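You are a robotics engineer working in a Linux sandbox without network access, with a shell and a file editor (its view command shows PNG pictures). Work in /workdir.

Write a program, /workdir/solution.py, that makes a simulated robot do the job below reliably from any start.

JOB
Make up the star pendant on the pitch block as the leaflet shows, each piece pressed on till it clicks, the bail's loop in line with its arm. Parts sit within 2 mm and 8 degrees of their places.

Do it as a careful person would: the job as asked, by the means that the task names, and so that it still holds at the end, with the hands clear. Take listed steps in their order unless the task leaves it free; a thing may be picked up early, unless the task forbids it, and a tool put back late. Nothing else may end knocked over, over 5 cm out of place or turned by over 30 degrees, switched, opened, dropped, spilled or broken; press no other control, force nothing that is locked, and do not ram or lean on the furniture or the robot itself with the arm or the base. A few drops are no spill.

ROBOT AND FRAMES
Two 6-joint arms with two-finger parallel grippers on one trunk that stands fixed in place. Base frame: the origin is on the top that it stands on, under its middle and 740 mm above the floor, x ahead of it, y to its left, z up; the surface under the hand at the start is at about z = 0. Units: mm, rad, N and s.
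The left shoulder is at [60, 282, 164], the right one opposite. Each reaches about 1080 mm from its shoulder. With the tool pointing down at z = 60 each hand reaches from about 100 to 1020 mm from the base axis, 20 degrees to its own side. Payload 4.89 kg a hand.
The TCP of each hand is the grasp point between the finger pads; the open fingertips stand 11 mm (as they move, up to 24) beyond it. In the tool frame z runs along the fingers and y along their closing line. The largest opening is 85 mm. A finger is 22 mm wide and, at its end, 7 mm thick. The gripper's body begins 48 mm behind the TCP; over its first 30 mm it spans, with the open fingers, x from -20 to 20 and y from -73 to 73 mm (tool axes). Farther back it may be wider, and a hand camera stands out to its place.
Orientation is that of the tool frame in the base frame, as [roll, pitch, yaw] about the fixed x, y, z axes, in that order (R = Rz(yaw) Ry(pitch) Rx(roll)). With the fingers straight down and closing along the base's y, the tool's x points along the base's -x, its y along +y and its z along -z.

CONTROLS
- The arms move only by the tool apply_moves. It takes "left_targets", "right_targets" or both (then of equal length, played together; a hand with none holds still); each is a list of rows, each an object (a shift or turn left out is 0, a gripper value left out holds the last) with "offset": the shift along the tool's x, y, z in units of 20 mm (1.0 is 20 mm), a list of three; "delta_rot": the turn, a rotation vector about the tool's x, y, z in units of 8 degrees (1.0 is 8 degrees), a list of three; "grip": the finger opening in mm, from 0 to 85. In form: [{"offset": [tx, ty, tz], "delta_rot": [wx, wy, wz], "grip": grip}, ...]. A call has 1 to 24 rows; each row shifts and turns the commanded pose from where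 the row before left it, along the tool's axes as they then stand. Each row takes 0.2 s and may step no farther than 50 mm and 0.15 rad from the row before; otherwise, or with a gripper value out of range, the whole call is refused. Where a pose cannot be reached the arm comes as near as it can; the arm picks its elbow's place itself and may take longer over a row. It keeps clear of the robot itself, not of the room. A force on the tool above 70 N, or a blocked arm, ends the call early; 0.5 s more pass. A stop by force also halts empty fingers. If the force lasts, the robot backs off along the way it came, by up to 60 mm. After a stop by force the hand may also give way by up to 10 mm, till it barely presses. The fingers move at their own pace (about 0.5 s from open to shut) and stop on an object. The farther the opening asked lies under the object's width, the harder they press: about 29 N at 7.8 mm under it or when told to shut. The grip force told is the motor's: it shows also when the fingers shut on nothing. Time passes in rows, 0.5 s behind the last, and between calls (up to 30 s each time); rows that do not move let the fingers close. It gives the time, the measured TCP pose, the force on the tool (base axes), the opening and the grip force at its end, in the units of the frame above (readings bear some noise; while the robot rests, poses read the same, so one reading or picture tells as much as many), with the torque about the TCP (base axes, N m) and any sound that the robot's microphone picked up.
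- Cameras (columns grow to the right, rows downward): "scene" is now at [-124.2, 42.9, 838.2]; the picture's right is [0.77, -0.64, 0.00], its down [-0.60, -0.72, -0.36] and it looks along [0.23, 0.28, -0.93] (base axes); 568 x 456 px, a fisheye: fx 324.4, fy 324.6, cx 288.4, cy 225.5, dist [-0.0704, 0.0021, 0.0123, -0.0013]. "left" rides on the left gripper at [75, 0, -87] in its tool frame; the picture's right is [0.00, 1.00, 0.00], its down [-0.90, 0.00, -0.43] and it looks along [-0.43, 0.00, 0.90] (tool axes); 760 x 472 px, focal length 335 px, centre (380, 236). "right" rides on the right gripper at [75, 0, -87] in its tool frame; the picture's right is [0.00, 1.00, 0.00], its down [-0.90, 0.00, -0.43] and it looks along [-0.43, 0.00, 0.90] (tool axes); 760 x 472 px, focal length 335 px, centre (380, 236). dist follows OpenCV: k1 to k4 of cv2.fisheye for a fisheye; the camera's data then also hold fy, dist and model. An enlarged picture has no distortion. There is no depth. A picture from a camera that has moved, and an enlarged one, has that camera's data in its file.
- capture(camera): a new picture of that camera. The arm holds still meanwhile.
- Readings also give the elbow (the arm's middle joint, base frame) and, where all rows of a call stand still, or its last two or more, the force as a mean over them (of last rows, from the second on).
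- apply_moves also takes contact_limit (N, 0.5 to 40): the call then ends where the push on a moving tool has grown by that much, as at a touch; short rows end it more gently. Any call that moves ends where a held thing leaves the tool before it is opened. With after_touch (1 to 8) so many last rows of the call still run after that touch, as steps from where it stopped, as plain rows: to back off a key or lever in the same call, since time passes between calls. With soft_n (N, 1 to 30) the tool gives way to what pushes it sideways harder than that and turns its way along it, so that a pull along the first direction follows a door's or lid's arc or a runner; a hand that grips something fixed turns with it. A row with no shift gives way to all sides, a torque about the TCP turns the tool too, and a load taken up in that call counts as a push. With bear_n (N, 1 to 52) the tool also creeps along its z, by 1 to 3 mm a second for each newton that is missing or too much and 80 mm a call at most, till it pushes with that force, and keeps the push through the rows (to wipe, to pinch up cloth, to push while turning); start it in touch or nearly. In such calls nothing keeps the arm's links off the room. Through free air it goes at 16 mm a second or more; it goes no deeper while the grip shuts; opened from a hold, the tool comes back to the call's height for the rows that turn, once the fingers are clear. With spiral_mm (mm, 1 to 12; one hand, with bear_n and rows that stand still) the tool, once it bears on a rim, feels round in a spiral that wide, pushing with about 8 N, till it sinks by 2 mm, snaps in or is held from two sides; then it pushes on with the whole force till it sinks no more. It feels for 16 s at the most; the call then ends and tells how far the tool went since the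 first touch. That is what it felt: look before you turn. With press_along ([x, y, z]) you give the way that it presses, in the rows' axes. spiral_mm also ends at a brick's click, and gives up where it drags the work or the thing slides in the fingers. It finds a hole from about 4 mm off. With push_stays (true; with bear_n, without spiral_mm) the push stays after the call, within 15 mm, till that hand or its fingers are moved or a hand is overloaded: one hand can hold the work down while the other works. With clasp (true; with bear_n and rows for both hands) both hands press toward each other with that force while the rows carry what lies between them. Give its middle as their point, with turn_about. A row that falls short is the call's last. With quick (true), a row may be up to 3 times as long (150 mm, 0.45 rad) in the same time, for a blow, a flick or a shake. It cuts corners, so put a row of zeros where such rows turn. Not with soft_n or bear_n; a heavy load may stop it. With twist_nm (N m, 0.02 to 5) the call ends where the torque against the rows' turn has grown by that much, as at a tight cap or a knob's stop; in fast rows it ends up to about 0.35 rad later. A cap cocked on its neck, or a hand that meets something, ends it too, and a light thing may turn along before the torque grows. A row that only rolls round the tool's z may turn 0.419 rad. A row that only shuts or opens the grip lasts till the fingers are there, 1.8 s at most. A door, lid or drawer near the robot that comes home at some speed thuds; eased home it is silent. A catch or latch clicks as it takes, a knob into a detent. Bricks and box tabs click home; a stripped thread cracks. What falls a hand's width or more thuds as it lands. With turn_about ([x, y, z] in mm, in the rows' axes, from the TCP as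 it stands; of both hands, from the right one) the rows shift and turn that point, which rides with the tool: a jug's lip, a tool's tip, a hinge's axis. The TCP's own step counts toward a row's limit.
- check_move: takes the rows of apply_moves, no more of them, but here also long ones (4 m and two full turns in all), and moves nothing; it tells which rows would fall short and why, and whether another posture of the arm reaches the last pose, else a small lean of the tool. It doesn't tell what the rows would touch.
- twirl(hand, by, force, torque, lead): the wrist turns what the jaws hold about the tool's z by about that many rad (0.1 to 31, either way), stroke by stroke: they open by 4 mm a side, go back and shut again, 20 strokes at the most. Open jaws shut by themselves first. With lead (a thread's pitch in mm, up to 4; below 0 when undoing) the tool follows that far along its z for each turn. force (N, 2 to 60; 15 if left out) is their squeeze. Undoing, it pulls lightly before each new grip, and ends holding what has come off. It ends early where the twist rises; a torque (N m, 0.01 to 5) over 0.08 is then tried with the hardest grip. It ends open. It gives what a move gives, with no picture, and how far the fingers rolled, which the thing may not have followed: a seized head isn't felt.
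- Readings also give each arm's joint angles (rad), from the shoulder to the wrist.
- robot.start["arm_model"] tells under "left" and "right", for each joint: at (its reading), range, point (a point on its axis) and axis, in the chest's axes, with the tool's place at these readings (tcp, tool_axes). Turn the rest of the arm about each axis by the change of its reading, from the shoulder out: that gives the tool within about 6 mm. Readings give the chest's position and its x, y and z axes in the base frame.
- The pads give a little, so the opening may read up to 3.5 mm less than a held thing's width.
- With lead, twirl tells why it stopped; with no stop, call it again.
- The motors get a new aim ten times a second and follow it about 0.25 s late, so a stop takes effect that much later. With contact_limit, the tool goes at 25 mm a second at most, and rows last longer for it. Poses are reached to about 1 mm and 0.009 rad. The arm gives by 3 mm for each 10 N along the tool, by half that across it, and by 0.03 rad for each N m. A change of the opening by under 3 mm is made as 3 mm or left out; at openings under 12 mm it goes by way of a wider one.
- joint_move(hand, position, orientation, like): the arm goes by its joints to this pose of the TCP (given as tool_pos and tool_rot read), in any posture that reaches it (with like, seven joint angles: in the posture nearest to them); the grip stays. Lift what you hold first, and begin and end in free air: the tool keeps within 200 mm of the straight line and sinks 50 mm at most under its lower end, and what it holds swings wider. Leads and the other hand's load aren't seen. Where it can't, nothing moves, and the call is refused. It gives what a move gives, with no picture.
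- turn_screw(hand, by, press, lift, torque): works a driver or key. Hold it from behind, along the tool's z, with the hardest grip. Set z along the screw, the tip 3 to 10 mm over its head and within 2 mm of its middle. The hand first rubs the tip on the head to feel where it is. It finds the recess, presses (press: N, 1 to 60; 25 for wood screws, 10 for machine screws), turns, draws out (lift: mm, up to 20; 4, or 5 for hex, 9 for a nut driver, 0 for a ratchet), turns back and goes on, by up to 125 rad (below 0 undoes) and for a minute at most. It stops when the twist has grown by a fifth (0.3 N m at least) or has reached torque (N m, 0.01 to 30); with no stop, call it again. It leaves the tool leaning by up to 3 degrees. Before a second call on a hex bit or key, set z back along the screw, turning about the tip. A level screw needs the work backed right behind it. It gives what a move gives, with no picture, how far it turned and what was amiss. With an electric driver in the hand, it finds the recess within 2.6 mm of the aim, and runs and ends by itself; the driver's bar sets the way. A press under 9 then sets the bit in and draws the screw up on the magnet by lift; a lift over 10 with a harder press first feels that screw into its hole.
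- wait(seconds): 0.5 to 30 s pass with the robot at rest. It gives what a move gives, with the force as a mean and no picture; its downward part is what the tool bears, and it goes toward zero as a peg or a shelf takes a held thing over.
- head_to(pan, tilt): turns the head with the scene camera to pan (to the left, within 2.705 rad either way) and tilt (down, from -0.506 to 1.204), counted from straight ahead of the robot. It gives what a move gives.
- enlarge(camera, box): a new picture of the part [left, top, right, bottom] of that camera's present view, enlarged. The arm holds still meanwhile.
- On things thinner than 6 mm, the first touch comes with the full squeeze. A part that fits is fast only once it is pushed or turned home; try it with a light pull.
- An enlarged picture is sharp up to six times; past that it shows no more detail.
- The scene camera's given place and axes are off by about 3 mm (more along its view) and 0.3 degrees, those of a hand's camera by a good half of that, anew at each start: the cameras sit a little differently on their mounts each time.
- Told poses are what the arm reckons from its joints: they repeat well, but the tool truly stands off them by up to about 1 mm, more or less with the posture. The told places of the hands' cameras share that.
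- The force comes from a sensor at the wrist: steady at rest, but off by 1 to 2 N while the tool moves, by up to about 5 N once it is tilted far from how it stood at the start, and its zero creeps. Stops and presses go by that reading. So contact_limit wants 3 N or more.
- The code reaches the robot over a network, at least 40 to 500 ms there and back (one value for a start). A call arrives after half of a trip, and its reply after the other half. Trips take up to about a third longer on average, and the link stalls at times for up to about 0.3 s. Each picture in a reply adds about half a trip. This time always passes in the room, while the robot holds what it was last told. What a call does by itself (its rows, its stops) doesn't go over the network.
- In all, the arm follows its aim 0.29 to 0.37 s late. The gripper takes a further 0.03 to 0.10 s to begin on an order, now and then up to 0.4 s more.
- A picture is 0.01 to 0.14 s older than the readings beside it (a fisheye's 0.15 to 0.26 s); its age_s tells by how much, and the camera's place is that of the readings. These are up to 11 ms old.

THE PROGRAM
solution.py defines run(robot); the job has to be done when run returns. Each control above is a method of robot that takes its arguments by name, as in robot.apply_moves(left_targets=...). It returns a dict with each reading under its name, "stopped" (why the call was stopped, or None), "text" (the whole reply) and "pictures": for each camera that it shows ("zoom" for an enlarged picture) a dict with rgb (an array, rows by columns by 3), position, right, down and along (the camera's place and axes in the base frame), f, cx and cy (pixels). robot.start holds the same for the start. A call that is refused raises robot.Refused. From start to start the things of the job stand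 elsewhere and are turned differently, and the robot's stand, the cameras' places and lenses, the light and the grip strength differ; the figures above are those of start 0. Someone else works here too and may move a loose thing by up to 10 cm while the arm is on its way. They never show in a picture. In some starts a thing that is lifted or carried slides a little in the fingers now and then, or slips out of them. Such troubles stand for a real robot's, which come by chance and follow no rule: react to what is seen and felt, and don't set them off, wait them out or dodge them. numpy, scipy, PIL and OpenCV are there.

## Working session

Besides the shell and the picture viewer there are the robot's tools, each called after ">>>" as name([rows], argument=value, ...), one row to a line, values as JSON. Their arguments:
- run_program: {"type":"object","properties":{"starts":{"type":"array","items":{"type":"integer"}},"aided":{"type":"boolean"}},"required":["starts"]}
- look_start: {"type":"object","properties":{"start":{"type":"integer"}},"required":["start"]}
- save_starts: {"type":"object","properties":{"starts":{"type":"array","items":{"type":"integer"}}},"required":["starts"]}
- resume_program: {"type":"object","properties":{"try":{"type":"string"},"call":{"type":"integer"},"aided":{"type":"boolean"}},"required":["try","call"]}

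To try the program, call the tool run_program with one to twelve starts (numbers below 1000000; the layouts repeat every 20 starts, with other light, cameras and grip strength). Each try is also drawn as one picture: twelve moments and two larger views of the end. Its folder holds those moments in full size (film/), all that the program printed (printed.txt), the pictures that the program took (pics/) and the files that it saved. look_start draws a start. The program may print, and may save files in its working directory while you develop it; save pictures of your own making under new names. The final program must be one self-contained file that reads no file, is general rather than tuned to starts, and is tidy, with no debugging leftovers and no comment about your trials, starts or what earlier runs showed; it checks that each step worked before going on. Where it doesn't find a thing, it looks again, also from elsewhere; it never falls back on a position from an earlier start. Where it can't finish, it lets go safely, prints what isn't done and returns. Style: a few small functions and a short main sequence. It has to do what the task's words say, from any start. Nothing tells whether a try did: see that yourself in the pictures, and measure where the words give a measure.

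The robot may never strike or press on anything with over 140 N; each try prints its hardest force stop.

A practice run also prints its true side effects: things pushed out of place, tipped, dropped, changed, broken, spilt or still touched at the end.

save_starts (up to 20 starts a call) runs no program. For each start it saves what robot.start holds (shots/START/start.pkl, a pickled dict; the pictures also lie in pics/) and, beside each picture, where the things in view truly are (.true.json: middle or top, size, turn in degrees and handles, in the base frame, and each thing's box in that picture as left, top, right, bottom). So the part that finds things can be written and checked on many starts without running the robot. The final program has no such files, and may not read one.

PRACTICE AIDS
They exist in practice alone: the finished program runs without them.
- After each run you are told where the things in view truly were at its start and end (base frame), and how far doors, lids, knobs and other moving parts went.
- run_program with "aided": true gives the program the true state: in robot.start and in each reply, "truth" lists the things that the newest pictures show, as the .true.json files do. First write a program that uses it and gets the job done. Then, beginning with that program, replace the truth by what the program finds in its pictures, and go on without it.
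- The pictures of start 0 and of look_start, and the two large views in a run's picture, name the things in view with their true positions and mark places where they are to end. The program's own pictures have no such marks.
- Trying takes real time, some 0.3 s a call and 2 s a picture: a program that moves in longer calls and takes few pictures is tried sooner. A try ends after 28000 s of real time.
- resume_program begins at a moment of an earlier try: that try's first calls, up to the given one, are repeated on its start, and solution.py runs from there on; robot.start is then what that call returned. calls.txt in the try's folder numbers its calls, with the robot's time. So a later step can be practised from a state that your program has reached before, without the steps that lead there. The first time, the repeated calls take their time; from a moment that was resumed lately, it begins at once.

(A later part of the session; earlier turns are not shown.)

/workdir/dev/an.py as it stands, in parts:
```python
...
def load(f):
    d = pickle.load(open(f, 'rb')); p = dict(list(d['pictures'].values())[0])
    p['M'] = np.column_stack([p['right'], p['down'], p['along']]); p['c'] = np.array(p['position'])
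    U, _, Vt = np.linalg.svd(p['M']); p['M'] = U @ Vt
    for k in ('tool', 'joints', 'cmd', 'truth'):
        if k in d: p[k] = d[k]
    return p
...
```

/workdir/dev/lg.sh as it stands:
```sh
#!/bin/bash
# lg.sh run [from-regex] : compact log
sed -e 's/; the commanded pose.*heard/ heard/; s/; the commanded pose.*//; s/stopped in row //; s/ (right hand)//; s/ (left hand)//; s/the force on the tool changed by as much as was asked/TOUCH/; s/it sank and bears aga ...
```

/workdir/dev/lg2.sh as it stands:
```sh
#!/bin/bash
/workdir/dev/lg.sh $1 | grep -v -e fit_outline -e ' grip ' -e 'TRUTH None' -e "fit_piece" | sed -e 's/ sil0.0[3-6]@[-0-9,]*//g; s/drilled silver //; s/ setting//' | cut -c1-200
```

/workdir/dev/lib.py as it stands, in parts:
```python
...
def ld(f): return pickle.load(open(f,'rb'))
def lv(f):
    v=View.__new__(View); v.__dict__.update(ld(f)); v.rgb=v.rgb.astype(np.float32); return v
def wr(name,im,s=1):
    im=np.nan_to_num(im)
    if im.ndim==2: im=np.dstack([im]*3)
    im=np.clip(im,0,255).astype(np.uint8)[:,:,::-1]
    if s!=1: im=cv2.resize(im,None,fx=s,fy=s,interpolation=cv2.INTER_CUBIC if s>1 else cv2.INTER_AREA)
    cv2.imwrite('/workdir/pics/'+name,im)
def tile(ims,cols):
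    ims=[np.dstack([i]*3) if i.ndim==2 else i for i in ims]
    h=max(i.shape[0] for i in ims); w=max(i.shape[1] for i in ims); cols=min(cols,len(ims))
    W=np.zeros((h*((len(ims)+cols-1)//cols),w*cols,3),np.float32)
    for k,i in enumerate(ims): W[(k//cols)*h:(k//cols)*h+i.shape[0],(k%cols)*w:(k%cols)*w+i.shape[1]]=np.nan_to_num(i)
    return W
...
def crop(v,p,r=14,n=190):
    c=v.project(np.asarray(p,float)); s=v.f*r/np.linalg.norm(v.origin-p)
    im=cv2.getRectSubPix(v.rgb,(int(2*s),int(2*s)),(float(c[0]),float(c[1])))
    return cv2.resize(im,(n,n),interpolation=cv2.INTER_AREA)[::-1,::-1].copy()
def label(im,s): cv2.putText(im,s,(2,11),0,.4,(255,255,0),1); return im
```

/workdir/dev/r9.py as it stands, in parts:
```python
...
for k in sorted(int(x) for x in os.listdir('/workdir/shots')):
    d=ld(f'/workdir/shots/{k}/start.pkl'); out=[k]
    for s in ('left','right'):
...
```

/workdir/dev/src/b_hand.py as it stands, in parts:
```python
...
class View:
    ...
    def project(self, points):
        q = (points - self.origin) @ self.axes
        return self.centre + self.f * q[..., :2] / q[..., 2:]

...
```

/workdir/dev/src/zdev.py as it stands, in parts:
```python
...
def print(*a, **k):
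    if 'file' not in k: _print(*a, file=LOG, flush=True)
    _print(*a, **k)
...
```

```bash
cd /workdir/dev; ./lg2.sh 021_start205 | grep -v "{'" | head -150; head -5 ../runs/021_start205/calls.txt | cut -c1-300
```

```text
 search_outline -> ([202.07 136.95 23.7 -93. ], 0.77)
 search_outline -> ([208.39 322.37 14.3 -90. ], 0.92)
 search_outline -> ([203.39 -73.62 6. -90. ], 0.94)
 search_outline -> ([339.47 73.98 0. 8. ], 0.69)
MOUNT left [ 1.87 0.94 -2.36 0.12 -0.17 -0.1 ] [201.19 135.1 23.7 -92.75]
MOUNT right [ 0.88 -0.48 2.25 0.11 -0.41 0.05] [201.41 135.24 23.7 -92.87]
#54 t74 measure_star
 #55 check: right hand would fall short: row 2, 3, 4, 5, 6 (row 2: the arm would meet the other arm; short by 46.0 mm and 0.471 rad; another posture of the arm re
 #56 check: right hand would fall short: row 3, 4, 5, 6, 7, 8 (row 3: the arm would meet the other arm; short by 47.0 mm and 0.471 rad; another posture of the arm
 #57 check: right hand would fall short: row 2, 3, 4, 5, 6, 7, 8 (row 2: the arm would meet the other arm; short by 21.0 mm and 0.227 rad; another posture of the 
 #62 check: right hand would fall short: row 4 (row 4: the arm would meet the other arm; short by 11.0 mm and 0.367 rad; no clear posture reaches the last pose fr
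 #63 check: right hand would fall short: row 5, 6 (row 5: the arm would meet the other arm; short by 12.0 mm and 0.401 rad; no clear posture reaches the last pose
 #64 check: right hand would fall short: row 1, 2, 3, 4, 5, 6 (row 1: the arm would meet the other arm; short by 45.0 mm and 0.0 rad; no clear posture reaches the
 #65 check: right hand would fall short: row 8 (row 8: the arm would meet the other arm; short by 57.0 mm and 0.0 rad; no clear posture reaches the last pose from
 #66 check: right hand would fall short: row 3, 4 (row 3: the arm would meet the other arm; short by 2.0 mm and 0.052 rad; another posture of the arm reaches the 
 #67 check: right hand would fall short: row 4, 5, 6 (row 4: the arm would meet the other arm; short by 3.0 mm and 0.087 rad; another posture of the arm reaches t
 #68 check: right hand would fall short: row 1, 2, 3, 4, 5, 6 (row 1: the arm would meet the other arm; short by 45.0 mm and 0.0 rad; another posture of the arm r
#72 t94 lift_star
#79 t104 lay_star [-0.1 0.34 24.7 ] -224.54
#87 t121 measure_star
=== #93 t130 amethyst (0, 0)
#98 scan [203.39 -73.62 6. ] tur0.70@285,-103 tur0.70@247,-126 ame0.69@159,-139 gar0.44@203,-12 gar0.42@109,-60 sil0.32@178,-53 sil0.30@219,4 sil0.29@245,-12 sil0.10@192,25 sil0.09@197,72 sil0.08@236,
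#110 identify amethyst [ 159.07 -139.4 6. ] -> (amethyst, [ 158.62 -138.8 6. ], 0, 0) TRUTH ('amethyst', [158.0, -139.0, 15.0], -75.0, 0)
 choose -> ([ 158.62 -138.8 6. ], 44.83, 0, [ 2. 0. 32.02], 20.60)
#111 t147 pick (amethyst, [ 158.62 -138.8 6. ], 0, 0) ([ 158.62 -138.8 6. ], 44.83, 0, [ 2. 0. 32.02], 20.60)
#118 t164 press_on right amethyst (0, 0) [ 2.03 -0. 32.8 ]
 hover -> ([201.04 134.97 24.2 ], 0.12)
 HELD amethyst -50 [-0. 0.1 -0. ]
=== #132 t184 garnet (0, 25)
#136 scan [202.3 -75.64 6. ] tur0.72@247,-126 tur0.71@284,-103 gar0.44@203,-12 gar0.43@109,-61 sil0.34@178,-53 sil0.29@218,4 sil0.29@219,4 sil0.28@245,-13 sil0.11@192,25 sil0.10@198,71 sil0.09@256,27 
#148 identify garnet [202.87 -12.28 6. ] -> (garnet, [203.37 -11.93 6. ], 0, 0) TRUTH ('garnet', [203.0, -12.0, 12.0], -90.0, 0)
 choose -> ([203.37 -11.93 6. ], 52.27, 0, [ 0. 0. 26.5], 12.00)
#149 t198 pick (garnet, [203.37 -11.93 6. ], 0, 0) ([203.37 -11.93 6. ], 52.27, 0, [ 0. 0. 26.5], 12.00)
#156 t210 press_on right garnet (0, 25) [ 0.29 0. 25.6 ]
 hover -> ([226.17 134.25 24.2 ], -2.85)
 HELD garnet 29 [-0.29 0.21 -0. ]
=== #170 t231 garnet (0, -25)
#174 scan [202.21 -75.93 6. ] tur0.71@247,-126 tur0.71@285,-103 gar0.42@109,-61 sil0.34@178,-53 sil0.30@219,3 sil0.28@245,-13 sil0.11@198,72 sil0.11@193,25 sil0.09@256,28 sil0.08@236,-181
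#186 identify garnet [109.02 -60.5 0. ] -> (garnet, [109.62 -60.05 0. ], 0, 0) TRUTH ('garnet', [109.0, -61.0, 6.0], -85.0, 0)
 choose -> ([109.62 -60.05 0. ], 7.22, 0, [ 2. 0. 26.5], 12.00)
#187 t245 pick (garnet, [109.62 -60.05 0. ], 0, 0) ([109.62 -60.05 0. ], 7.22, 0, [ 2. 0. 26.5], 12.00)
#194 t259 press_on right garnet (0, -25) [ 1.35 -0. 26. ]
 hover -> ([176.33 136.07 24.2 ], 177.28)
 HELD garnet 66 [0.11 0.2 0. ]
=== #208 t282 turquoise (25, 0)
#213 scan [202.94 -76.08 6. ] tur0.72@247,-126 tur0.71@285,-103 sil0.34@178,-53 sil0.29@218,4 sil0.28@245,-13 sil0.10@192,25 sil0.09@198,72 sil0.08@236,-181 sil0.07@255,27
#225 identify turquoise [ 247.04 -125.98 6. ] -> (turquoise, [ 248.39 -124.88 6. ], 0, 0) TRUTH ('turquoise', [248.0, -125.0, 12.0], 79.0, 0)
 choose -> ([ 248.39 -124.88 6. ], 74.64, 0, [ 2. 0. 26.5], 12.00)
#226 t301 pick (turquoise, [ 248.39 -124.88 6. ], 0, 0) ([ 248.39 -124.88 6. ], 74.64, 0, [ 2. 0. 26.5], 12.00)
#233 t313 press_on right turquoise (25, 0) [ 1.49 0. 25.9 ]
 hover -> ([200.31 110.31 24.2 ], -92.71)
 HELD turquoise 58 [0.01 0.2 0. ]
=== #248 t344 turquoise (-25, 0)
#252 scan [202.29 -75.72 6. ] tur0.71@285,-103 sil0.35@178,-53 sil0.30@219,3 sil0.29@245,-13 sil0.24@200,98 sil0.23@200,87 sil0.11@193,25 sil0.09@199,72 sil0.09@256,28 sil0.07@236,-181
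#265 identify turquoise [ 284.76 -103.38 0. ] -> (turquoise, [ 285.26 -101.83 0. ], 0, 0) TRUTH ('turquoise', [285.0, -102.0, 6.0], 41.0, 0)
 choose -> ([ 285.26 -101.83 0. ], -0.19, 0, [ 7. 0. 26.5], 12.00)
#266 t366 pick (turquoise, [ 285.26 -101.83 0. ], 0, 0) ([ 285.26 -101.83 0. ], -0.19, 0, [ 7. 0. 26.5], 12.00)
#273 t381 press_on right turquoise (-25, 0) [ 6.95 0. 26.3 ]
 hover -> ([202.41 159.96 24.2 ], 87.43)
 HELD turquoise 30 [-0.19 0.21 0. ]
=== #286 t400 moonstone (0, -41)
#290 scan [202.75 -76.06 6. ] sil0.34@179,-53 sil0.30@219,4 sil0.28@245,-12 sil0.22@200,98 sil0.21@199,87 sil0.11@192,25 sil0.11@199,72 sil0.09@256,28 sil0.07@236,-181
#302 identify silver [178.53 -52.61 6. ] -> (bail, [183.31 -48.88 11.44], 219.00, 101) TRUTH ('bail', [175.0, -55.0, 9.0], -142.0, 101)
#314 identify silver [218.72 3.95 6. ] -> (ball, [218.87 4.25 6. ], 0, 0) TRUTH ('ball', [219.0, 4.0, 10.0], 8.0, 0)
#326 identify silver [245.02 -12.42 6. ] -> (ball, [245.27 -11.67 6. ], 0, 0) TRUTH ('ball', [245.0, -12.0, 10.0], -90.0, 0)
#339 identify silver [192.25 25.34 0. ] -> (moonstone, [196.9 32.61 4.92], 240.00, 90) TRUTH ('moonstone', [194.0, 27.0, 5.0], -120.0, 90)
 choose -> None
 choose -> ([194.86 29.16 4.92], 82.39, 0, [ 8. 0. 20.58], 11.40)
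#340 t458 pick (moonstone, [196.9 32.61 4.92], 240.00, 90) ([194.86 29.16 4.92], 82.39, 0, [ 8. 0. 20.58], 11.40)
#347 t475 carry_aside (moonstone, [196.9 32.61 4.92], 240.00, 90) ([194.86 29.16 4.92], 82.39, 0, [ 8.5 0. 20. ], 11.40)
#347 t475 set_down right [ 8.5 0. 20. ] 4.92 52.39 0
#359 scan [ 380. -310. 0.] tur0.41@462,-481 tur0.35@422,-484 tur0.34@304,-498 tur0.32@289,-490 tur0.31@281,-479 tur0.31@439,-504 tur0.30@419,-502 tur0.30@346,-489 tur0.29@357,-505 tur0.29@350,-503 tur
#371 identify silver [ 377.96 -313.45 0. ] -> (moonstone, [ 384.06 -306.79 4.92], 234.00, 90) TRUTH ('moonstone', [380.0, -311.0, 5.0], 144.0, 90)
 choose -> ([ 381.71 -310.02 4.92], 54.00, 0, [-9.7 0. 21.17], 9.85)
#372 t502 pick (moonstone, [ 384.06 -306.79 4.92], 234.00, 90) ([ 381.71 -310.02 4.92], 54.00, 0, [-9.7 0. 21.17], 9.85)
#379 t516 stand_up (moonstone, [ 384.06 -306.79 4.92], 234.00, 90) ([ 381.71 -310.02 4.92], 54.00, 0, [-9.48 0. 21.45], 9.85)
#379 t516 set_down right [-9.48 0. 21.45] 5.34
 #382 r pos [410.2, -270.8, 67.0] F [-0.6, 1.4, 0.7] w 9.6 9: the arm was blocked (hand on something outside) hardest press of base, trunk or arm so far: 275 N | stops so far: 1
 #383 r pos [401.3, -271.8, 61.9] F [-1.3, 1.3, 1.1] w 9.6 3: the arm was blocked (hand on something outside) hardest press of base, trunk or arm so far: 275 N | stops so far: 2
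 #386 r pos [393.8, -271.9, 95.9] F [-1.0, 1.3, 0.8] w 21.6 hardest press of base, trunk or arm so far: 275 N | stops so far: 3
 #387 r pos [411.3, -266.2, 102.5] F [-0.1, -0.2, 0.9] w 21.6 hardest press of base, trunk or arm so far: 275 N | stops so far: 3
 #390 r pos [472.8, -269.1, 297.5] F [-0.3, 0.3, 0.8] w 29.6 hardest press of base, trunk or arm so far: 275 N | stops so far: 3
#391 scan [ 420. -270. 0.] sil0.21@360,-265 tur0.16@471,-475 tur0.11@489,-476
 #394 r pos [494.5, -265.2, 78.7] F [-0.7, 0.2, 0.6] w 29.6 hardest press of base, trunk or arm so far: 275 N | stops so far: 3
 #398 r pos [413.7, -269.5, 78.6] F [-0.5, -0.3, 0.9] w 29.6 hardest press of base, trunk or arm so far: 275 N | stops so far: 3
 #402 r pos [421.9, -263.7, 78.9] F [-0.3, -0.3, 0.6] w 29.6 hardest press of base, trunk or arm so far: 275 N | stops so far: 3
 #405 r pos [254.3, -74.6, 302.9] F [-0.6, 0.0, 0.8] w 29.6 hardest press of base, trunk or arm so far: 275 N | stops so far: 3
#406 scan [202.39 -75.56 6. ] sil0.33@178,-54 sil0.29@245,-13 sil0.29@219,3 sil0.22@199,87 sil0.22@200,98 sil0.09@256,28 sil0.08@198,71 sil0.07@236,-181
 #408 r pos [313.7, -275.0, 303.0] F [-0.8, -0.4, 1.0] w 29.6 hardest press of base, trunk or arm so far: 275 N | stops so far: 3
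 #409 r pos [314.1, -276.2, 303.1] F [-0.8, -0.2, 0.6] w 29.6 hardest press of base, trunk or arm so far: 275 N | stops so far: 3
#410 scan [ 262.45 -276.21 6. ] tur0.41@386,-487 tur0.40@365,-484 tur0.40@297,-480 tur0.38@344,-481 tur0.37@288,-479 tur0.36@322,-480 tur0.30@270,-479 tur0.23@226,-475 tur0.20@246,-477 sil0.17@357,-26
 #413 r pos [431.1, -260.0, 78.9] F [-0.4, 0.4, 0.6] w 29.6 hardest press of base, trunk or arm so far: 275 N | stops so far: 3
 #417 r pos [350.1, -266.4, 78.7] F [0.1, -0.4, 0.9] w 29.6 hardest press of base, trunk or arm so far: 275 N | stops so far: 3
 #421 r pos [359.0, -271.5, 78.1] F [-0.3, 0.4, 1.0] w 29.6 hardest press of base, trunk or arm so far: 275 N | stops so far: 3
#422 identify silver [ 356.93 -265.07 0. ] -> (moonstone, [ 354.44 -264.02 4.92], 1.50, 90) TRUTH ('moonstone', [360.0, -264.0, 5.0], 91.0, 90)
 choose -> None
 choose -> ([ 358.44 -263.9 4.92], -0.21, 0, [ 0. 0. 20.58], 9.98)
#423 t570 pick (moonstone, [ 354.44 -264.02 4.92], 1.50, 90) ([ 358.44 -263.9 4.92], -0.21, 0, [ 0. 0. 20.58], 9.98)
 #426 r pos [358.6, -264.3, 69.7] F [-0.2, 0.1, 0.3] w 19.5 hardest press of base, trunk or arm so far: 275 N | stops so far: 3
 #427 r pos [357.8, -264.6, 47.1] F [-0.9, 0.7, 0.9] w 19.5 hardest press of base, trunk or arm so far: 275 N | stops so far: 3
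 #430 r pos [358.5, -263.1, 69.2] F [-0.6, -0.2, 0.8] w 9.6 hardest press of base, trunk or arm so far: 275 N | stops so far: 3
#430 t586 carry_aside (moonstone, [ 354.44 -264.02 4.92], 1.50, 90) ([ 358.44 -263.9 4.92], -0.21, 0, [ 0.11 -0. 20.08], 9.98)
#430 t586 set_down right [ 0.11 -0. 20.08] 4.92 -140.00 0
 #432 r pos [400.5, -309.7, 74.4] F [-0.3, 0.2, 0.8] w 9.6 hardest press of base, trunk or arm so far: 275 N | stops so far: 3
 #433 r pos [400.2, -309.8, 50.0] F [0.0, 0.1, 0.5] w 9.6 hardest press of base, trunk or arm so far: 275 N | stops so far: 3
 #434 r pos [400.0, -309.7, 30.6] F [-0.4, 0.4, 1.8] w 9.6 hardest press of base, trunk or arm so far: 275 N | stops so far: 3
 #437 r pos [399.9, -309.5, 64.4] F [0.3, 0.6, 0.0] w 21.6 hardest press of base, trunk or arm so far: 275 N | stops so far: 3
 #438 r pos [399.4, -309.8, 100.2] F [-0.6, 0.2, 0.4] w 21.6 hardest press of base, trunk or arm so far: 275 N | stops so far: 3
 #441 r pos [453.0, -310.0, 297.8] F [-1.0, 0.1, 0.4] w 29.6 hardest press of base, trunk or arm so far: 275 N | stops so far: 3
 #442 r pos [452.7, -309.8, 297.7] F [-1.0, 0.2, 0.4] w 29.6 hardest press of base, trunk or arm so far: 275 N | stops so far: 3
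#443 scan [ 400. -310. 0.] tur0.50@475,-482 tur0.35@476,-509 tur0.35@319,-498 tur0.32@365,-504 tur0.31@359,-487 tur0.30@302,-492 tur0.30@456,-502 tur0.30@294,-479 tur0.29@332,-487 tur0.29@435,-483 tur
 #446 r pos [471.0, -317.7, 79.1] F [0.0, 0.4, 1.0] w 29.6 hardest press of base, trunk or arm so far: 275 N | stops so far: 3
 #450 r pos [389.9, -310.8, 79.2] F [0.1, 0.4, 0.7] w 29.6 hardest press of base, trunk or arm so far: 275 N | stops so far: 3
 #454 r pos [397.6, -318.4, 78.6] F [-0.8, -0.1, 0.4] w 29.6 hardest press of base, trunk or arm so far: 275 N | stops so far: 3
#455 identify silver [ 396.15 -311.82 0. ] -> (moonstone, [ 403.89 -306.59 4.92], 220.50, 90) TRUTH ('moonstone', [399.0, -311.0, 5.0], -49.0, 90)
 choose -> ([ 400.85 -309.19 4.92], 40.50, 0, [-9.7 0. 21.17], 9.85)
#456 t618 pick (moonstone, [ 403.89 -306.59 4.92], 220.50, 90) ([ 400.85 -309.19 4.92], 40.50, 0, [-9.7 0. 21.17], 9.85)
 #459 r pos [393.3, -315.2, 70.8] F [-0.7, -0.2, 0.2] w 19.5 hardest press of base, trunk or arm so far: 275 N | stops so far: 3
 #460 r pos [392.6, -315.8, 48.6] F [-0.9, -0.3, 0.7] w 19.5 hardest press of base, trunk or arm so far: 275 N | stops so far: 3
 #463 r pos [393.3, -315.4, 70.5] F [-0.4, 0.4, -0.1] w 9.6 hardest press of base, trunk or arm so far: 275 N | stops so far: 3
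#463 t633 stand_up (moonstone, [ 403.89 -306.59 4.92], 220.50, 90) ([ 400.85 -309.19 4.92], 40.50, 0, [-9.56 -0. 20.78], 9.85)
#463 t633 set_down right [-9.56 -0. 20.78] 5.34
 #465 r pos [411.4, -245.5, 75.9] F [-0.6, -0.5, 0.3] w 9.6 hardest press of base, trunk or arm so far: 275 N | stops so far: 3
 #466 r pos [413.8, -251.5, 61.1] F [-1.6, 1.4, 1.0] w 9.6 9: the arm was blocked (hand on something outside) hardest press of base, trunk or arm so far: 275 N | stops so far: 4
 #467 r pos [416.1, -251.8, 57.4] F [-1.2, 2.6, 0.7] w 9.6 3: the arm was blocked (hand on something outside) hardest press of base, trunk or arm so far: 275 N | stops so far: 5
 #470 r pos [403.4, -251.2, 97.8] F [-1.2, 1.6, 0.7] w 21.6 hardest press of base, trunk or arm so far: 275 N | stops so far: 6
 #471 r pos [411.3, -245.9, 101.3] F [-0.6, 0.3, 0.8] w 21.6 hardest press of base, trunk or arm so far: 275 N | stops so far: 6
 #474 r pos [472.5, -249.8, 297.6] F [-0.5, 0.5, 1.3] w 29.6 hardest press of base, trunk or arm so far: 275 N | stops so far: 6
#475 scan [ 420. -250. 0.] sil0.19@397,-250
 #478 r pos [471.5, -242.4, 78.6] F [-0.1, 0.0, 1.1] w 29.6 hardest press of base, trunk or arm so far: 275 N | stops so far: 6
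 #482 r pos [390.4, -250.6, 78.3] F [0.0, -0.3, 0.7] w 29.6 hardest press of base, trunk or arm so far: 275 N | stops so far: 6
 #486 r pos [398.5, -243.0, 79.8] F [-0.9, 0.6, 0.5] w 29.6 hardest press of base, trunk or arm so far: 275 N | stops so far: 6
#487 identify silver [ 397.37 -249.58 0. ] -> (moonstone, [ 398.67 -249.53 0. ], 0, 0) TRUTH ('moonstone', [399.0, -249.0, 6.0], -139.0, 0)
 choose -> ([ 398.67 -249.53 0. ], 7.29, 0, [ 2. 0. 26.49], 9.85)
#488 t661 pick (moonstone, [ 398.67 -249.53 0. ], 0, 0) ([ 398.67 -249.53 0. ], 7.29, 0, [ 2. 0. 26.49], 9.85)
 #491 r pos [401.4, -249.7, 71.6] F [-0.7, 0.3, 1.2] w 19.5 hardest press of base, trunk or arm so far: 275 N | stops so far: 6
 #492 r pos [400.2, -248.9, 49.3] F [-0.5, 0.2, 1.4] w 19.5 hardest press of base, trunk or arm so far: 275 N | stops so far: 6
 #495 r pos [400.4, -248.8, 72.6] F [-1.1, 0.0, 0.0] w 9.9 hardest press of base, trunk or arm so far: 275 N | stops so far: 6
#495 t677 press_on right moonstone (0, -41) [ 2.01 -0. 26.69]
 #497 r pos [165.6, 120.9, 74.2] F [-0.6, 0.1, 0.7] w 9.9 hardest press of base, trunk or arm so far: 275 N | stops so far: 6
 #498 r pos [156.6, 135.8, 74.0] F [-0.6, 0.9, 0.7] w 9.9 hardest press of base, trunk or arm so far: 275 N | stops so far: 6
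 hover -> ([160.37 136.88 24.2 ], 177.49)
 HELD moonstone 49 [-0.19 0.21 -0. ]
 #510 r pos [158.4, 136.9, 77.0] F [-0.7, 0.4, 0.8] w 15.7 hardest press of base, trunk or arm so far: 275 N | stops so far: 6
=== #510 t702 ball (0, 41)
 #513 r pos [210.1, -0.1, 247.1] F [-0.8, 0.4, 0.9] w 29.6 hardest press of base, trunk or arm so far: 275 N | stops so far: 6
 #514 r pos [254.3, -76.8, 302.2] F [-0.4, 0.8, 0.5] w 29.6 hardest press of base, trunk or arm so far: 275 N | stops so far: 6
#515 scan [202.45 -76.21 6. ] sil0.34@178,-54 sil0.29@219,3 sil0.29@245,-13 sil0.23@199,97 sil0.21@199,87 sil0.10@191,107 sil0.10@197,71 sil0.09@256,27 sil0.09@236,-182
 #518 r pos [292.5, 11.9, 83.7] F [-0.8, 0.1, 1.4] w 29.6 hardest press of base, trunk or arm so far: 275 N | stops so far: 6
 #522 r pos [212.1, 1.7, 83.8] F [-0.1, 0.6, 0.8] w 29.6 hardest press of base, trunk or arm so far: 275 N | stops so far: 6
1 1.7 s apply_moves
2 3.2 s apply_moves
3 4.8 s apply_moves
4 7.7 s apply_moves
5 7.7 s enlarge
```

```bash
cd /workdir/dev; cat lib.py; ls ../runs/021_start205/film; ls ../runs/021_start216/*.pk | head -50; ls ../runs/021_start205/pics | head
```

```text
import glob, pickle, sys
src=''.join(open(f).read() for f in sorted(glob.glob('/workdir/dev/src/[a-y]_*.py')))
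exec(compile(src,'src','exec'))
np.set_printoptions(precision=2, suppress=True, linewidth=200)
def ld(f): return pickle.load(open(f,'rb'))
def lv(f):
    v=View.__new__(View); v.__dict__.update(ld(f)); v.rgb=v.rgb.astype(np.float32); return v
def wr(name,im,s=1):
    im=np.nan_to_num(im)
    if im.ndim==2: im=np.dstack([im]*3)
    im=np.clip(im,0,255).astype(np.uint8)[:,:,::-1]
    if s!=1: im=cv2.resize(im,None,fx=s,fy=s,interpolation=cv2.INTER_CUBIC if s>1 else cv2.INTER_AREA)
    cv2.imwrite('/workdir/pics/'+name,im)
def tile(ims,cols):
    ims=[np.dstack([i]*3) if i.ndim==2 else i for i in ims]
    h=max(i.shape[0] for i in ims); w=max(i.shape[1] for i in ims); cols=min(cols,len(ims))
    W=np.zeros((h*((len(ims)+cols-1)//cols),w*cols,3),np.float32)
    for k,i in enumerate(ims): W[(k//cols)*h:(k//cols)*h+i.shape[0],(k%cols)*w:(k%cols)*w+i.shape[1]]=np.nan_to_num(i)
    return W
def rundir(k): return glob.glob(f'/workdir/runs/00[456]_start{k}')[0]
def alltruth(k):
    out=[]
    for f in ('topz','top','midz','mid'):
        for t in ld(f'{rundir(k)}/{f}.pkl')['truth']:
            if not any(o['name']==t['name'] and np.linalg.norm(np.subtract(o['centre'],t['centre']))<3 for o in out): out.append(t)
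    return out
class H0: mount=np.zeros(6)
def oldview(k,name):
    d=ld(f'{rundir(k)}/{name}.pkl'); return View(list(d['pictures'].values())[0],np.zeros(6))
KIND={'amethyst':'amethyst','garnet setting':'garnet','turquoise setting':'turquoise','moonstone setting':'moonstone','drilled silver ball':'ball','bail':'bail'}
def cases(ks=(1,3,7,12,13,16,18,9)):
    for k in ks:
        I=ld(f'/workdir/runs/014_start{k}/info.pk')
        for i,(t,y) in enumerate(I['info']):
            yield k,i,t,[lv(f'/workdir/runs/014_start{k}/p{i}_{j}.pk') for j in range(len(y))]

import os
def ids(pattern):
    for f in sorted(glob.glob(f'/workdir/runs/{pattern}/id*.pk')):
        d=ld(f); d['dir']=os.path.dirname(f); d['name']=d['dir'].split('/')[-1].replace('_start','_')+':'+f[-7:-3]
        t=d['truth']; d['kind']=KIND.get(t['name']) if t else None
        yield d
def vws(d): return [lv(f"{d['dir']}/v{n:04d}.pk") for n in d['views']]
def crop(v,p,r=14,n=190):
    c=v.project(np.asarray(p,float)); s=v.f*r/np.linalg.norm(v.origin-p)
    im=cv2.getRectSubPix(v.rgb,(int(2*s),int(2*s)),(float(c[0]),float(c[1])))
    return cv2.resize(im,(n,n),interpolation=cv2.INTER_AREA)[::-1,::-1].copy()
def label(im,s): cv2.putText(im,s,(2,11),0,.4,(255,255,0),1); return im
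00_0s.png
01_42s.png
02_85s.png
03_147s.png
04_208s.png
05_295s.png
06_410s.png
07_566s.png
08_737s.png
09_917s.png
10_1071s.png
11_1201s.png
../runs/021_start216/f0082.pk
../runs/021_start216/s0087.pk
../runs/021_start216/s0090.pk
../runs/021_start216/s0093.pk
../runs/021_start216/s0096.pk
../runs/021_start216/s0099.pk
../runs/021_start216/s0102.pk
../runs/021_start216/s0105.pk
../runs/021_start216/s0108.pk
../runs/021_start216/s0111.pk
../runs/021_start216/s0114.pk
../runs/021_start216/s0117.pk
../runs/021_start216/s0120.pk
../runs/021_start216/s0123.pk
../runs/021_start216/s0126.pk
../runs/021_start216/s0129.pk
../runs/021_start216/t0087.pk
../runs/021_start216/t0090.pk
../runs/021_start216/t0093.pk
../runs/021_start216/t0096.pk
../runs/021_start216/t0099.pk
../runs/021_start216/t0102.pk
../runs/021_start216/t0105.pk
../runs/021_start216/t0108.pk
../runs/021_start216/t0111.pk
../runs/021_start216/t0114.pk
../runs/021_start216/t0117.pk
../runs/021_start216/t0120.pk
../runs/021_start216/t0123.pk
../runs/021_start216/t0126.pk
../runs/021_start216/t0129.pk
../runs/021_start216/v0005.pk
../runs/021_start216/v0011.pk
../runs/021_start216/v0015.pk
../runs/021_start216/v0018.pk
../runs/021_start216/v0021.pk
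../runs/021_start216/v0024.pk
../runs/021_start216/v0027.pk
../runs/021_start216/v0030.pk
../runs/021_start216/v0036.pk
../runs/021_start216/v0039.pk
../runs/021_start216/v0042.pk
../runs/021_start216/v0045.pk
../runs/021_start216/v0048.pk
../runs/021_start216/v0051.pk
../runs/021_start216/v0054.pk
../runs/021_start216/v0058.pk
../runs/021_start216/v0061.pk
../runs/021_start216/v0067.pk
../runs/021_start216/v0071.pk
000_left.json
000_left.png
000_right.json
000_right.png
000_scene.json
000_scene.png
006_zoom.json
006_zoom.png
014_zoom.json
014_zoom.png
```

View /workdir/runs/021_start205/film.png

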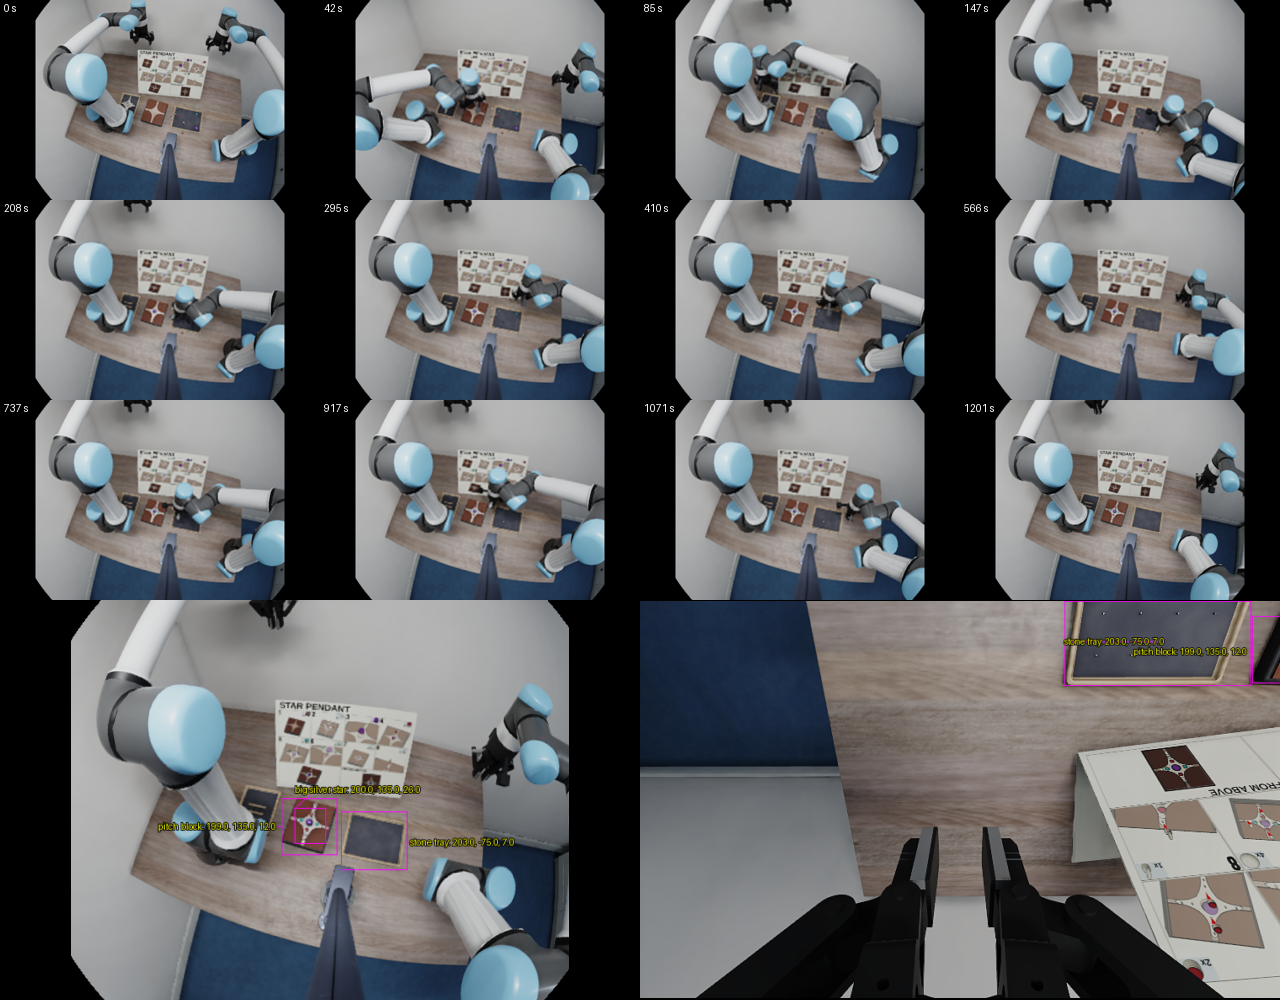

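```bash
cd /workdir; ls; ls shots | head -30; ls shots/5 shots/5/pics; python3 -c "
import pickle
d=pickle.load(open('shots/5/start.pkl','rb'))
print({k:v for k,v in d.items() if k not in('pictures','text','arm_model')})
print(d['arm_model']['right'])
print({k:(v if k!='rgb' else v.shape) for k,v in d['pictures']['scene'].items()})
"; cat shots/5/pics/*scene.true.json | head -50
```

```text
__pycache__
dev
pics
runs
shots
solution.py
start0
0
1
10
11
12
13
14
15
16
17
18
19
2
200
203
207
209
211
213
218
219
3
4
5
6
7
8
9
shots/5:
pics
start.pkl

shots/5/pics:
000_left.json
000_left.png
000_left.true.json
000_right.json
000_right.png
000_right.true.json
000_scene.json
000_scene.png
000_scene.true.json
{'stopped': None, 'time_s': 0.0, 'left_tool_pos': [566.3, 250.3, 281.6], 'left_tool_rot': [3.141, 0.0, -3.141], 'left_ft_force': [0.0, 0.0, 0.0], 'left_torque': [0.0, 0.0, 0.0], 'left_width': 85.1, 'left_gripper_force': 0.0, 'left_joint angles': [0.07, 0.072, 0.0, 1.665, 1.737, 1.571, 0.07], 'left_elbow': [88.9, 411.1, 587.9], 'right_tool_pos': [535.6, -167.2, 323.2], 'right_tool_rot': [3.141, -0.002, 3.141], 'right_ft_force': [0.0, 0.0, 0.0], 'right_torque': [0.0, 0.0, 0.0], 'right_width': 85.1, 'right_gripper_force': 0.1, 'right_joint angles': [0.237, 0.072, 0.0, 1.557, 1.627, 1.571, 0.237], 'right_elbow': [88.0, -406.1, 587.9], 'chest position': [-0.0, 0.1, 164.0], 'chest axes': [[1.0, 0.0, 0.0], [0.0, 1.0, 0.0], [0.0, 0.0, 1.0]], 'head pan, tilt': [0.288, 1.026]}
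{'at': [0.23736, 0.07173, 0.0, 1.55666, 1.62752, 1.57062, 0.23719], 'range': [[-2.96706, 2.96706], [-1.65806, 1.95477], [0.0, 0.0], [0.03491, 2.86234], [-1.15192, 4.76475], [-2.96706, 2.96706], [-3.05433, 3.05433]], 'point': [[60.0, -420.0, 0.0], [27.5, -285.9, 0.0], [27.5, -285.9, 0.0], [88.0, -406.0, 423.9], [468.3, -314.0, 401.3], [438.5, -190.6, 401.3], [535.6, -167.1, 301.2]], 'axis': [[0.0, 0.0, 1.0], [-0.2352, 0.972, 0.0], [0.0, 0.0, 0.0], [-0.2352, 0.972, 0.0], [0.2352, -0.972, 0.0], [-0.972, -0.2352, 0.001], [-0.001, 0.0, -1.0]], 'slides': [False, False, False, False, False, False, False], 'tcp': [535.4, -167.1, 159.2], 'tool_axes': [[-1.0, -0.0001, 0.001], [-0.0001, 1.0, 0.0], [-0.001, 0.0, -1.0]]}
{'position': array([-94.8,  19.3, 848.9]), 'right': array([ 0.2837, -0.9589,  0.    ]), 'down': array([-0.8204, -0.2427, -0.5177]), 'along': array([ 0.4965,  0.1469, -0.8555]), 'f': 324.4, 'cx': 288.4, 'cy': 225.5, 'fy': 324.6, 'dist': array([-0.0704,  0.0021,  0.0123, -0.0013]), 'model': 'fisheye', 'age_s': 0.23, 'rgb': (456, 568, 3)}
{"time_s": 0.0, "things": [{"name": "pitch block", "centre": [199.0, 135.0, 12.0], "size": [134.0, 156.0, 24.0], "yaw": -93.0, "tilt": 0, "foot_top_z": [0.0, 24.0], "box": [247, 253, 311, 318]}, {"name": "big silver star", "centre": [208.0, 320.0, 17.0], "size": [102.0, 132.0, 8.0], "yaw": -89.0, "tilt": 0, "foot_top_z": [13.0, 21.0], "box": [205, 244, 237, 278]}, {"name": "leaflet", "centre": [433.0, 84.0, 133.0], "size": [420.0, 193.0, 265.0], "yaw": -83.0, "tilt": 0, "foot_top_z": [0.0, 265.0], "box": [245, 140, 408, 258]}]}
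```

```bash
cd /workdir/dev; cat > w1.py <<'E'
from lib import *
ims=[]
for k in range(20):
    d=ld(f'/workdir/shots/{k}/start.pkl'); p=d['pictures']['scene']
    xs=np.arange(950,-150,-4.); ys=np.arange(800,-700,-4.)
    X,Y=np.meshgrid(xs,ys,indexing='ij'); P=np.dstack([X,Y,0*X]).reshape(-1,3)
    R=np.array([p['right'],p['down'],p['along']]); q=(P-p['position'])@R.T
    K=np.array([[p['f'],0,p['cx']],[0,p['fy'],p['cy']],[0,0,1]])
    px,_=cv2.fisheye.projectPoints(q[None],np.zeros(3),np.zeros(3),K,np.array(p['dist']))
    px=px[0].reshape(*X.shape,2).astype(np.float32)
    im=cv2.remap(p['rgb'],px,None,cv2.INTER_LINEAR).astype(np.float32)
    for x in range(400,901,100):
        r=int((950-x)/4); im[r,::6]=(255,0,0); cv2.putText(im,str(x),(0,r),0,.3,(255,255,0),1)
    label(im,f"{k} L{d['left_tool_pos'][0]:.0f} R{d['right_tool_pos'][0]:.0f}")
    ims.append(im)
wr('w.png',tile(ims,4))
E
python3 w1.py
```

```text
(no output)
```

View /workdir/pics/w.png

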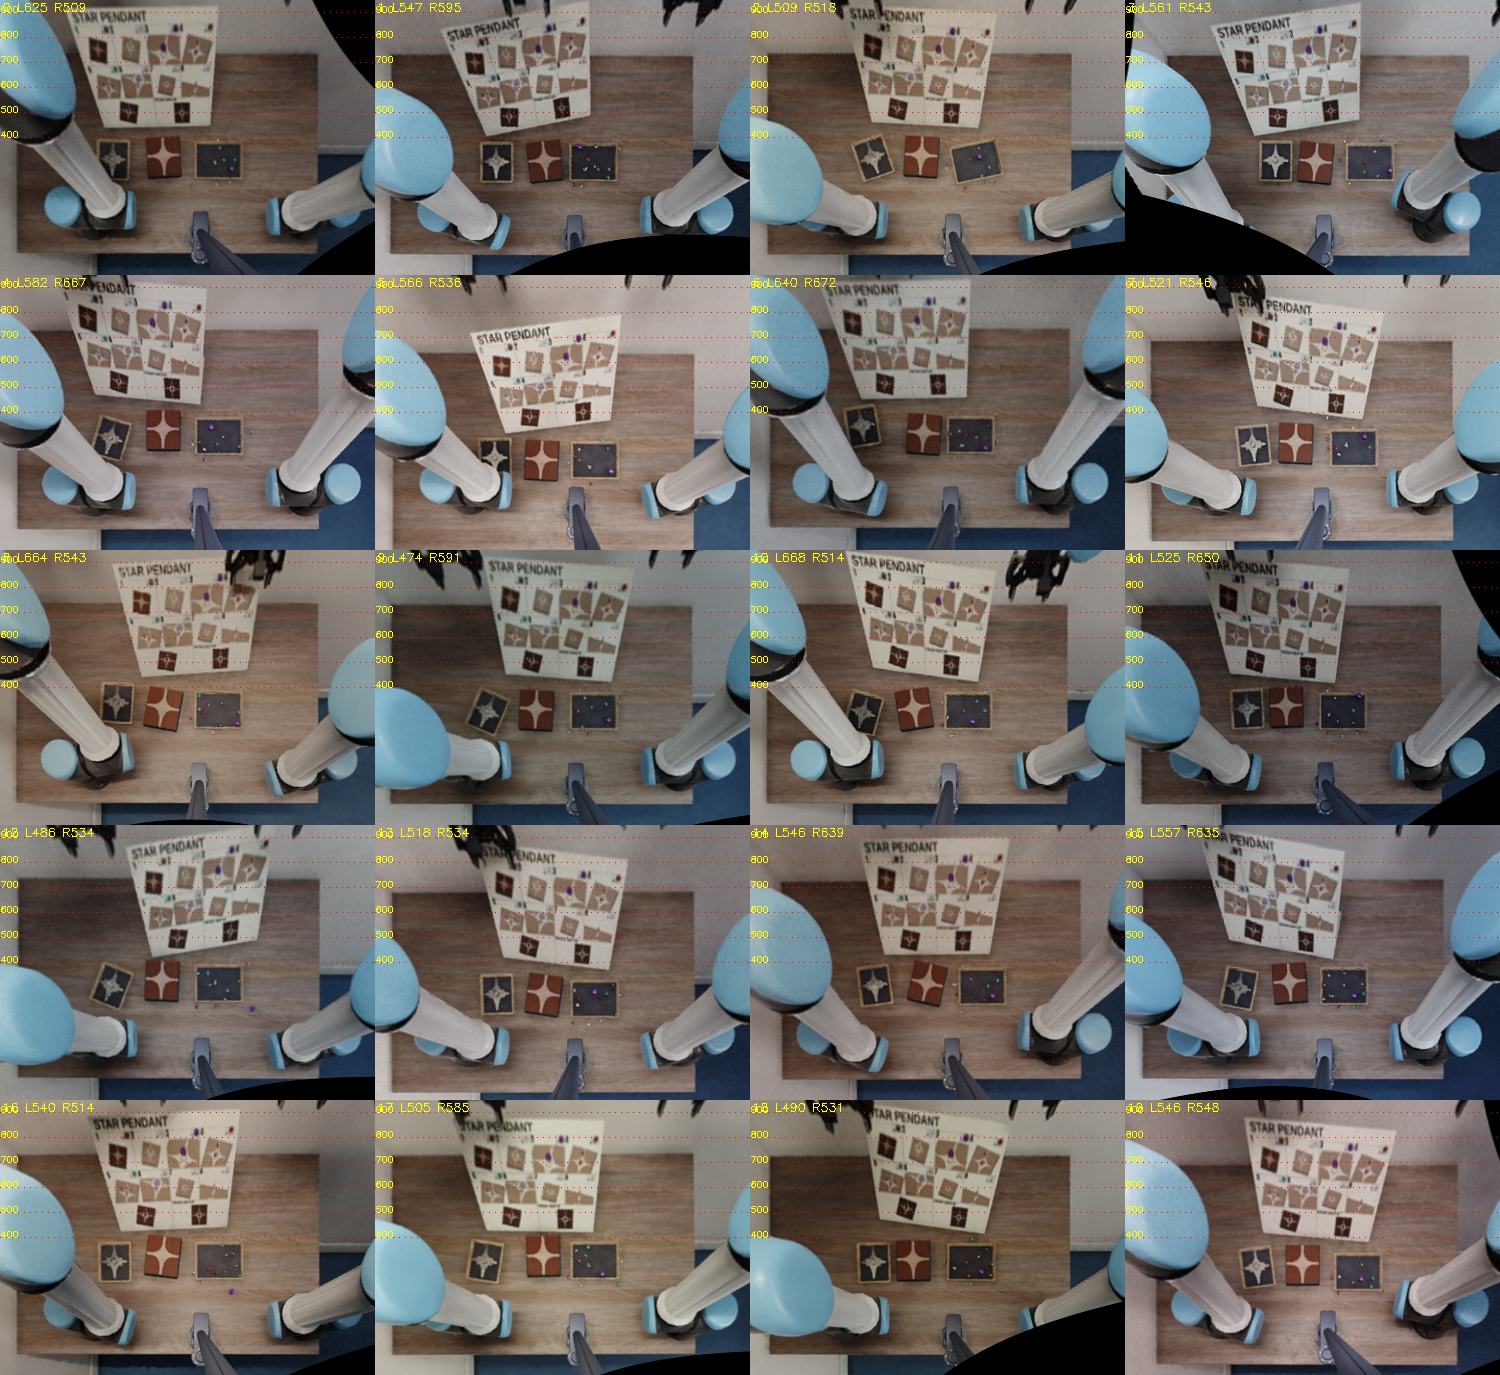

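```bash
cd /workdir/dev; cat > w2.py <<'E'
from lib import *
ims=[]
for n in (87,96,111,126):
    v=lv(f'/workdir/runs/021_start216/v{n:04d}.pk')
    ims.append(v.rgb[::-1,::-1].copy())
wr('w.png',tile(ims,2))
v=lv(f'/workdir/runs/021_start216/v0096.pk')
c=v.project(np.array([180,-124,12.])).astype(int); print(c, np.median(v.rgb,(0,1)))
print(v.rgb[c[1]-20:c[1]+21:4,c[0]-20:c[0]+21:4].astype(int).transpose(2,0,1))
wr('w2.png',crop(v,[180,-124,10],25,400))
E
python3 w2.py
```

```text
[343 210] [124. 111. 101.]
[[[125 125 128 137 136 121 115 137 146 138 127]
  [135 132 129 140 216 221 218 222 162 138 134]
  [130 129 135 203 202 203 212 209 211 195 137]
  [121 114 197 201 201 203 194 202 204 204 101]
  [109 107 192 199 201 196 187 196 199 204 178]
  [113 116 186 192 197 200 187 187 190 193 196]
  [100  95 178 187 193 194 189 188 197 191 180]
  [ 94  77 164 178 186 191 186 193 192 195 108]
  [ 99  81  92 175 174 178 178 189 197 186  99]
  [109  84  70  96 170 161 165 187 168  94 106]
  [115 106  89  85  78  65  83  80  93  95 105]]

 [[111 115 119 127 128 112 104 127 136 129 117]
  [125 122 117 126 220 224 227 227 155 128 124]
  [116 117 118 195 201 203 216 214 214 191 124]
  [111 101 186 191 191 199 192 200 205 207  87]
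  [ 99  91 175 185 187 185 183 190 194 199 169]
  [100  99 171 177 182 186 178 178 184 186 188]
  [ 87  73 158 168 177 177 177 178 187 185 167]
  [ 80  63 147 159 166 174 172 178 179 185  83]
  [ 88  69  71 152 155 160 164 168 179 166  82]
  [ 93  70  56  69 149 144 151 167 141  72  94]
  [103  91  79  73  65  50  64  61  81  83  92]]

 [[105 107 112 121 131 124 118 130 131 123 110]
  [115 116 117 150 232 236 236 239 174 132 116]
  [110 112 148 222 221 218 229 226 227 210 126]
  [103 113 218 220 219 219 210 220 220 222 106]
  [ 91 116 211 217 218 213 207 213 215 220 193]
  [ 95 133 208 214 218 220 208 205 206 213 211]
  [ 79 106 202 208 216 215 208 208 216 209 197]
  [ 71  71 184 201 208 209 208 214 216 218 118]
  [ 80  61 105 198 198 199 198 209 217 205  89]
  [ 83  61  54 110 191 186 190 208 185  86  87]
  [ 93  84  70  67  69  67  82  77  79  74  82]]]
```

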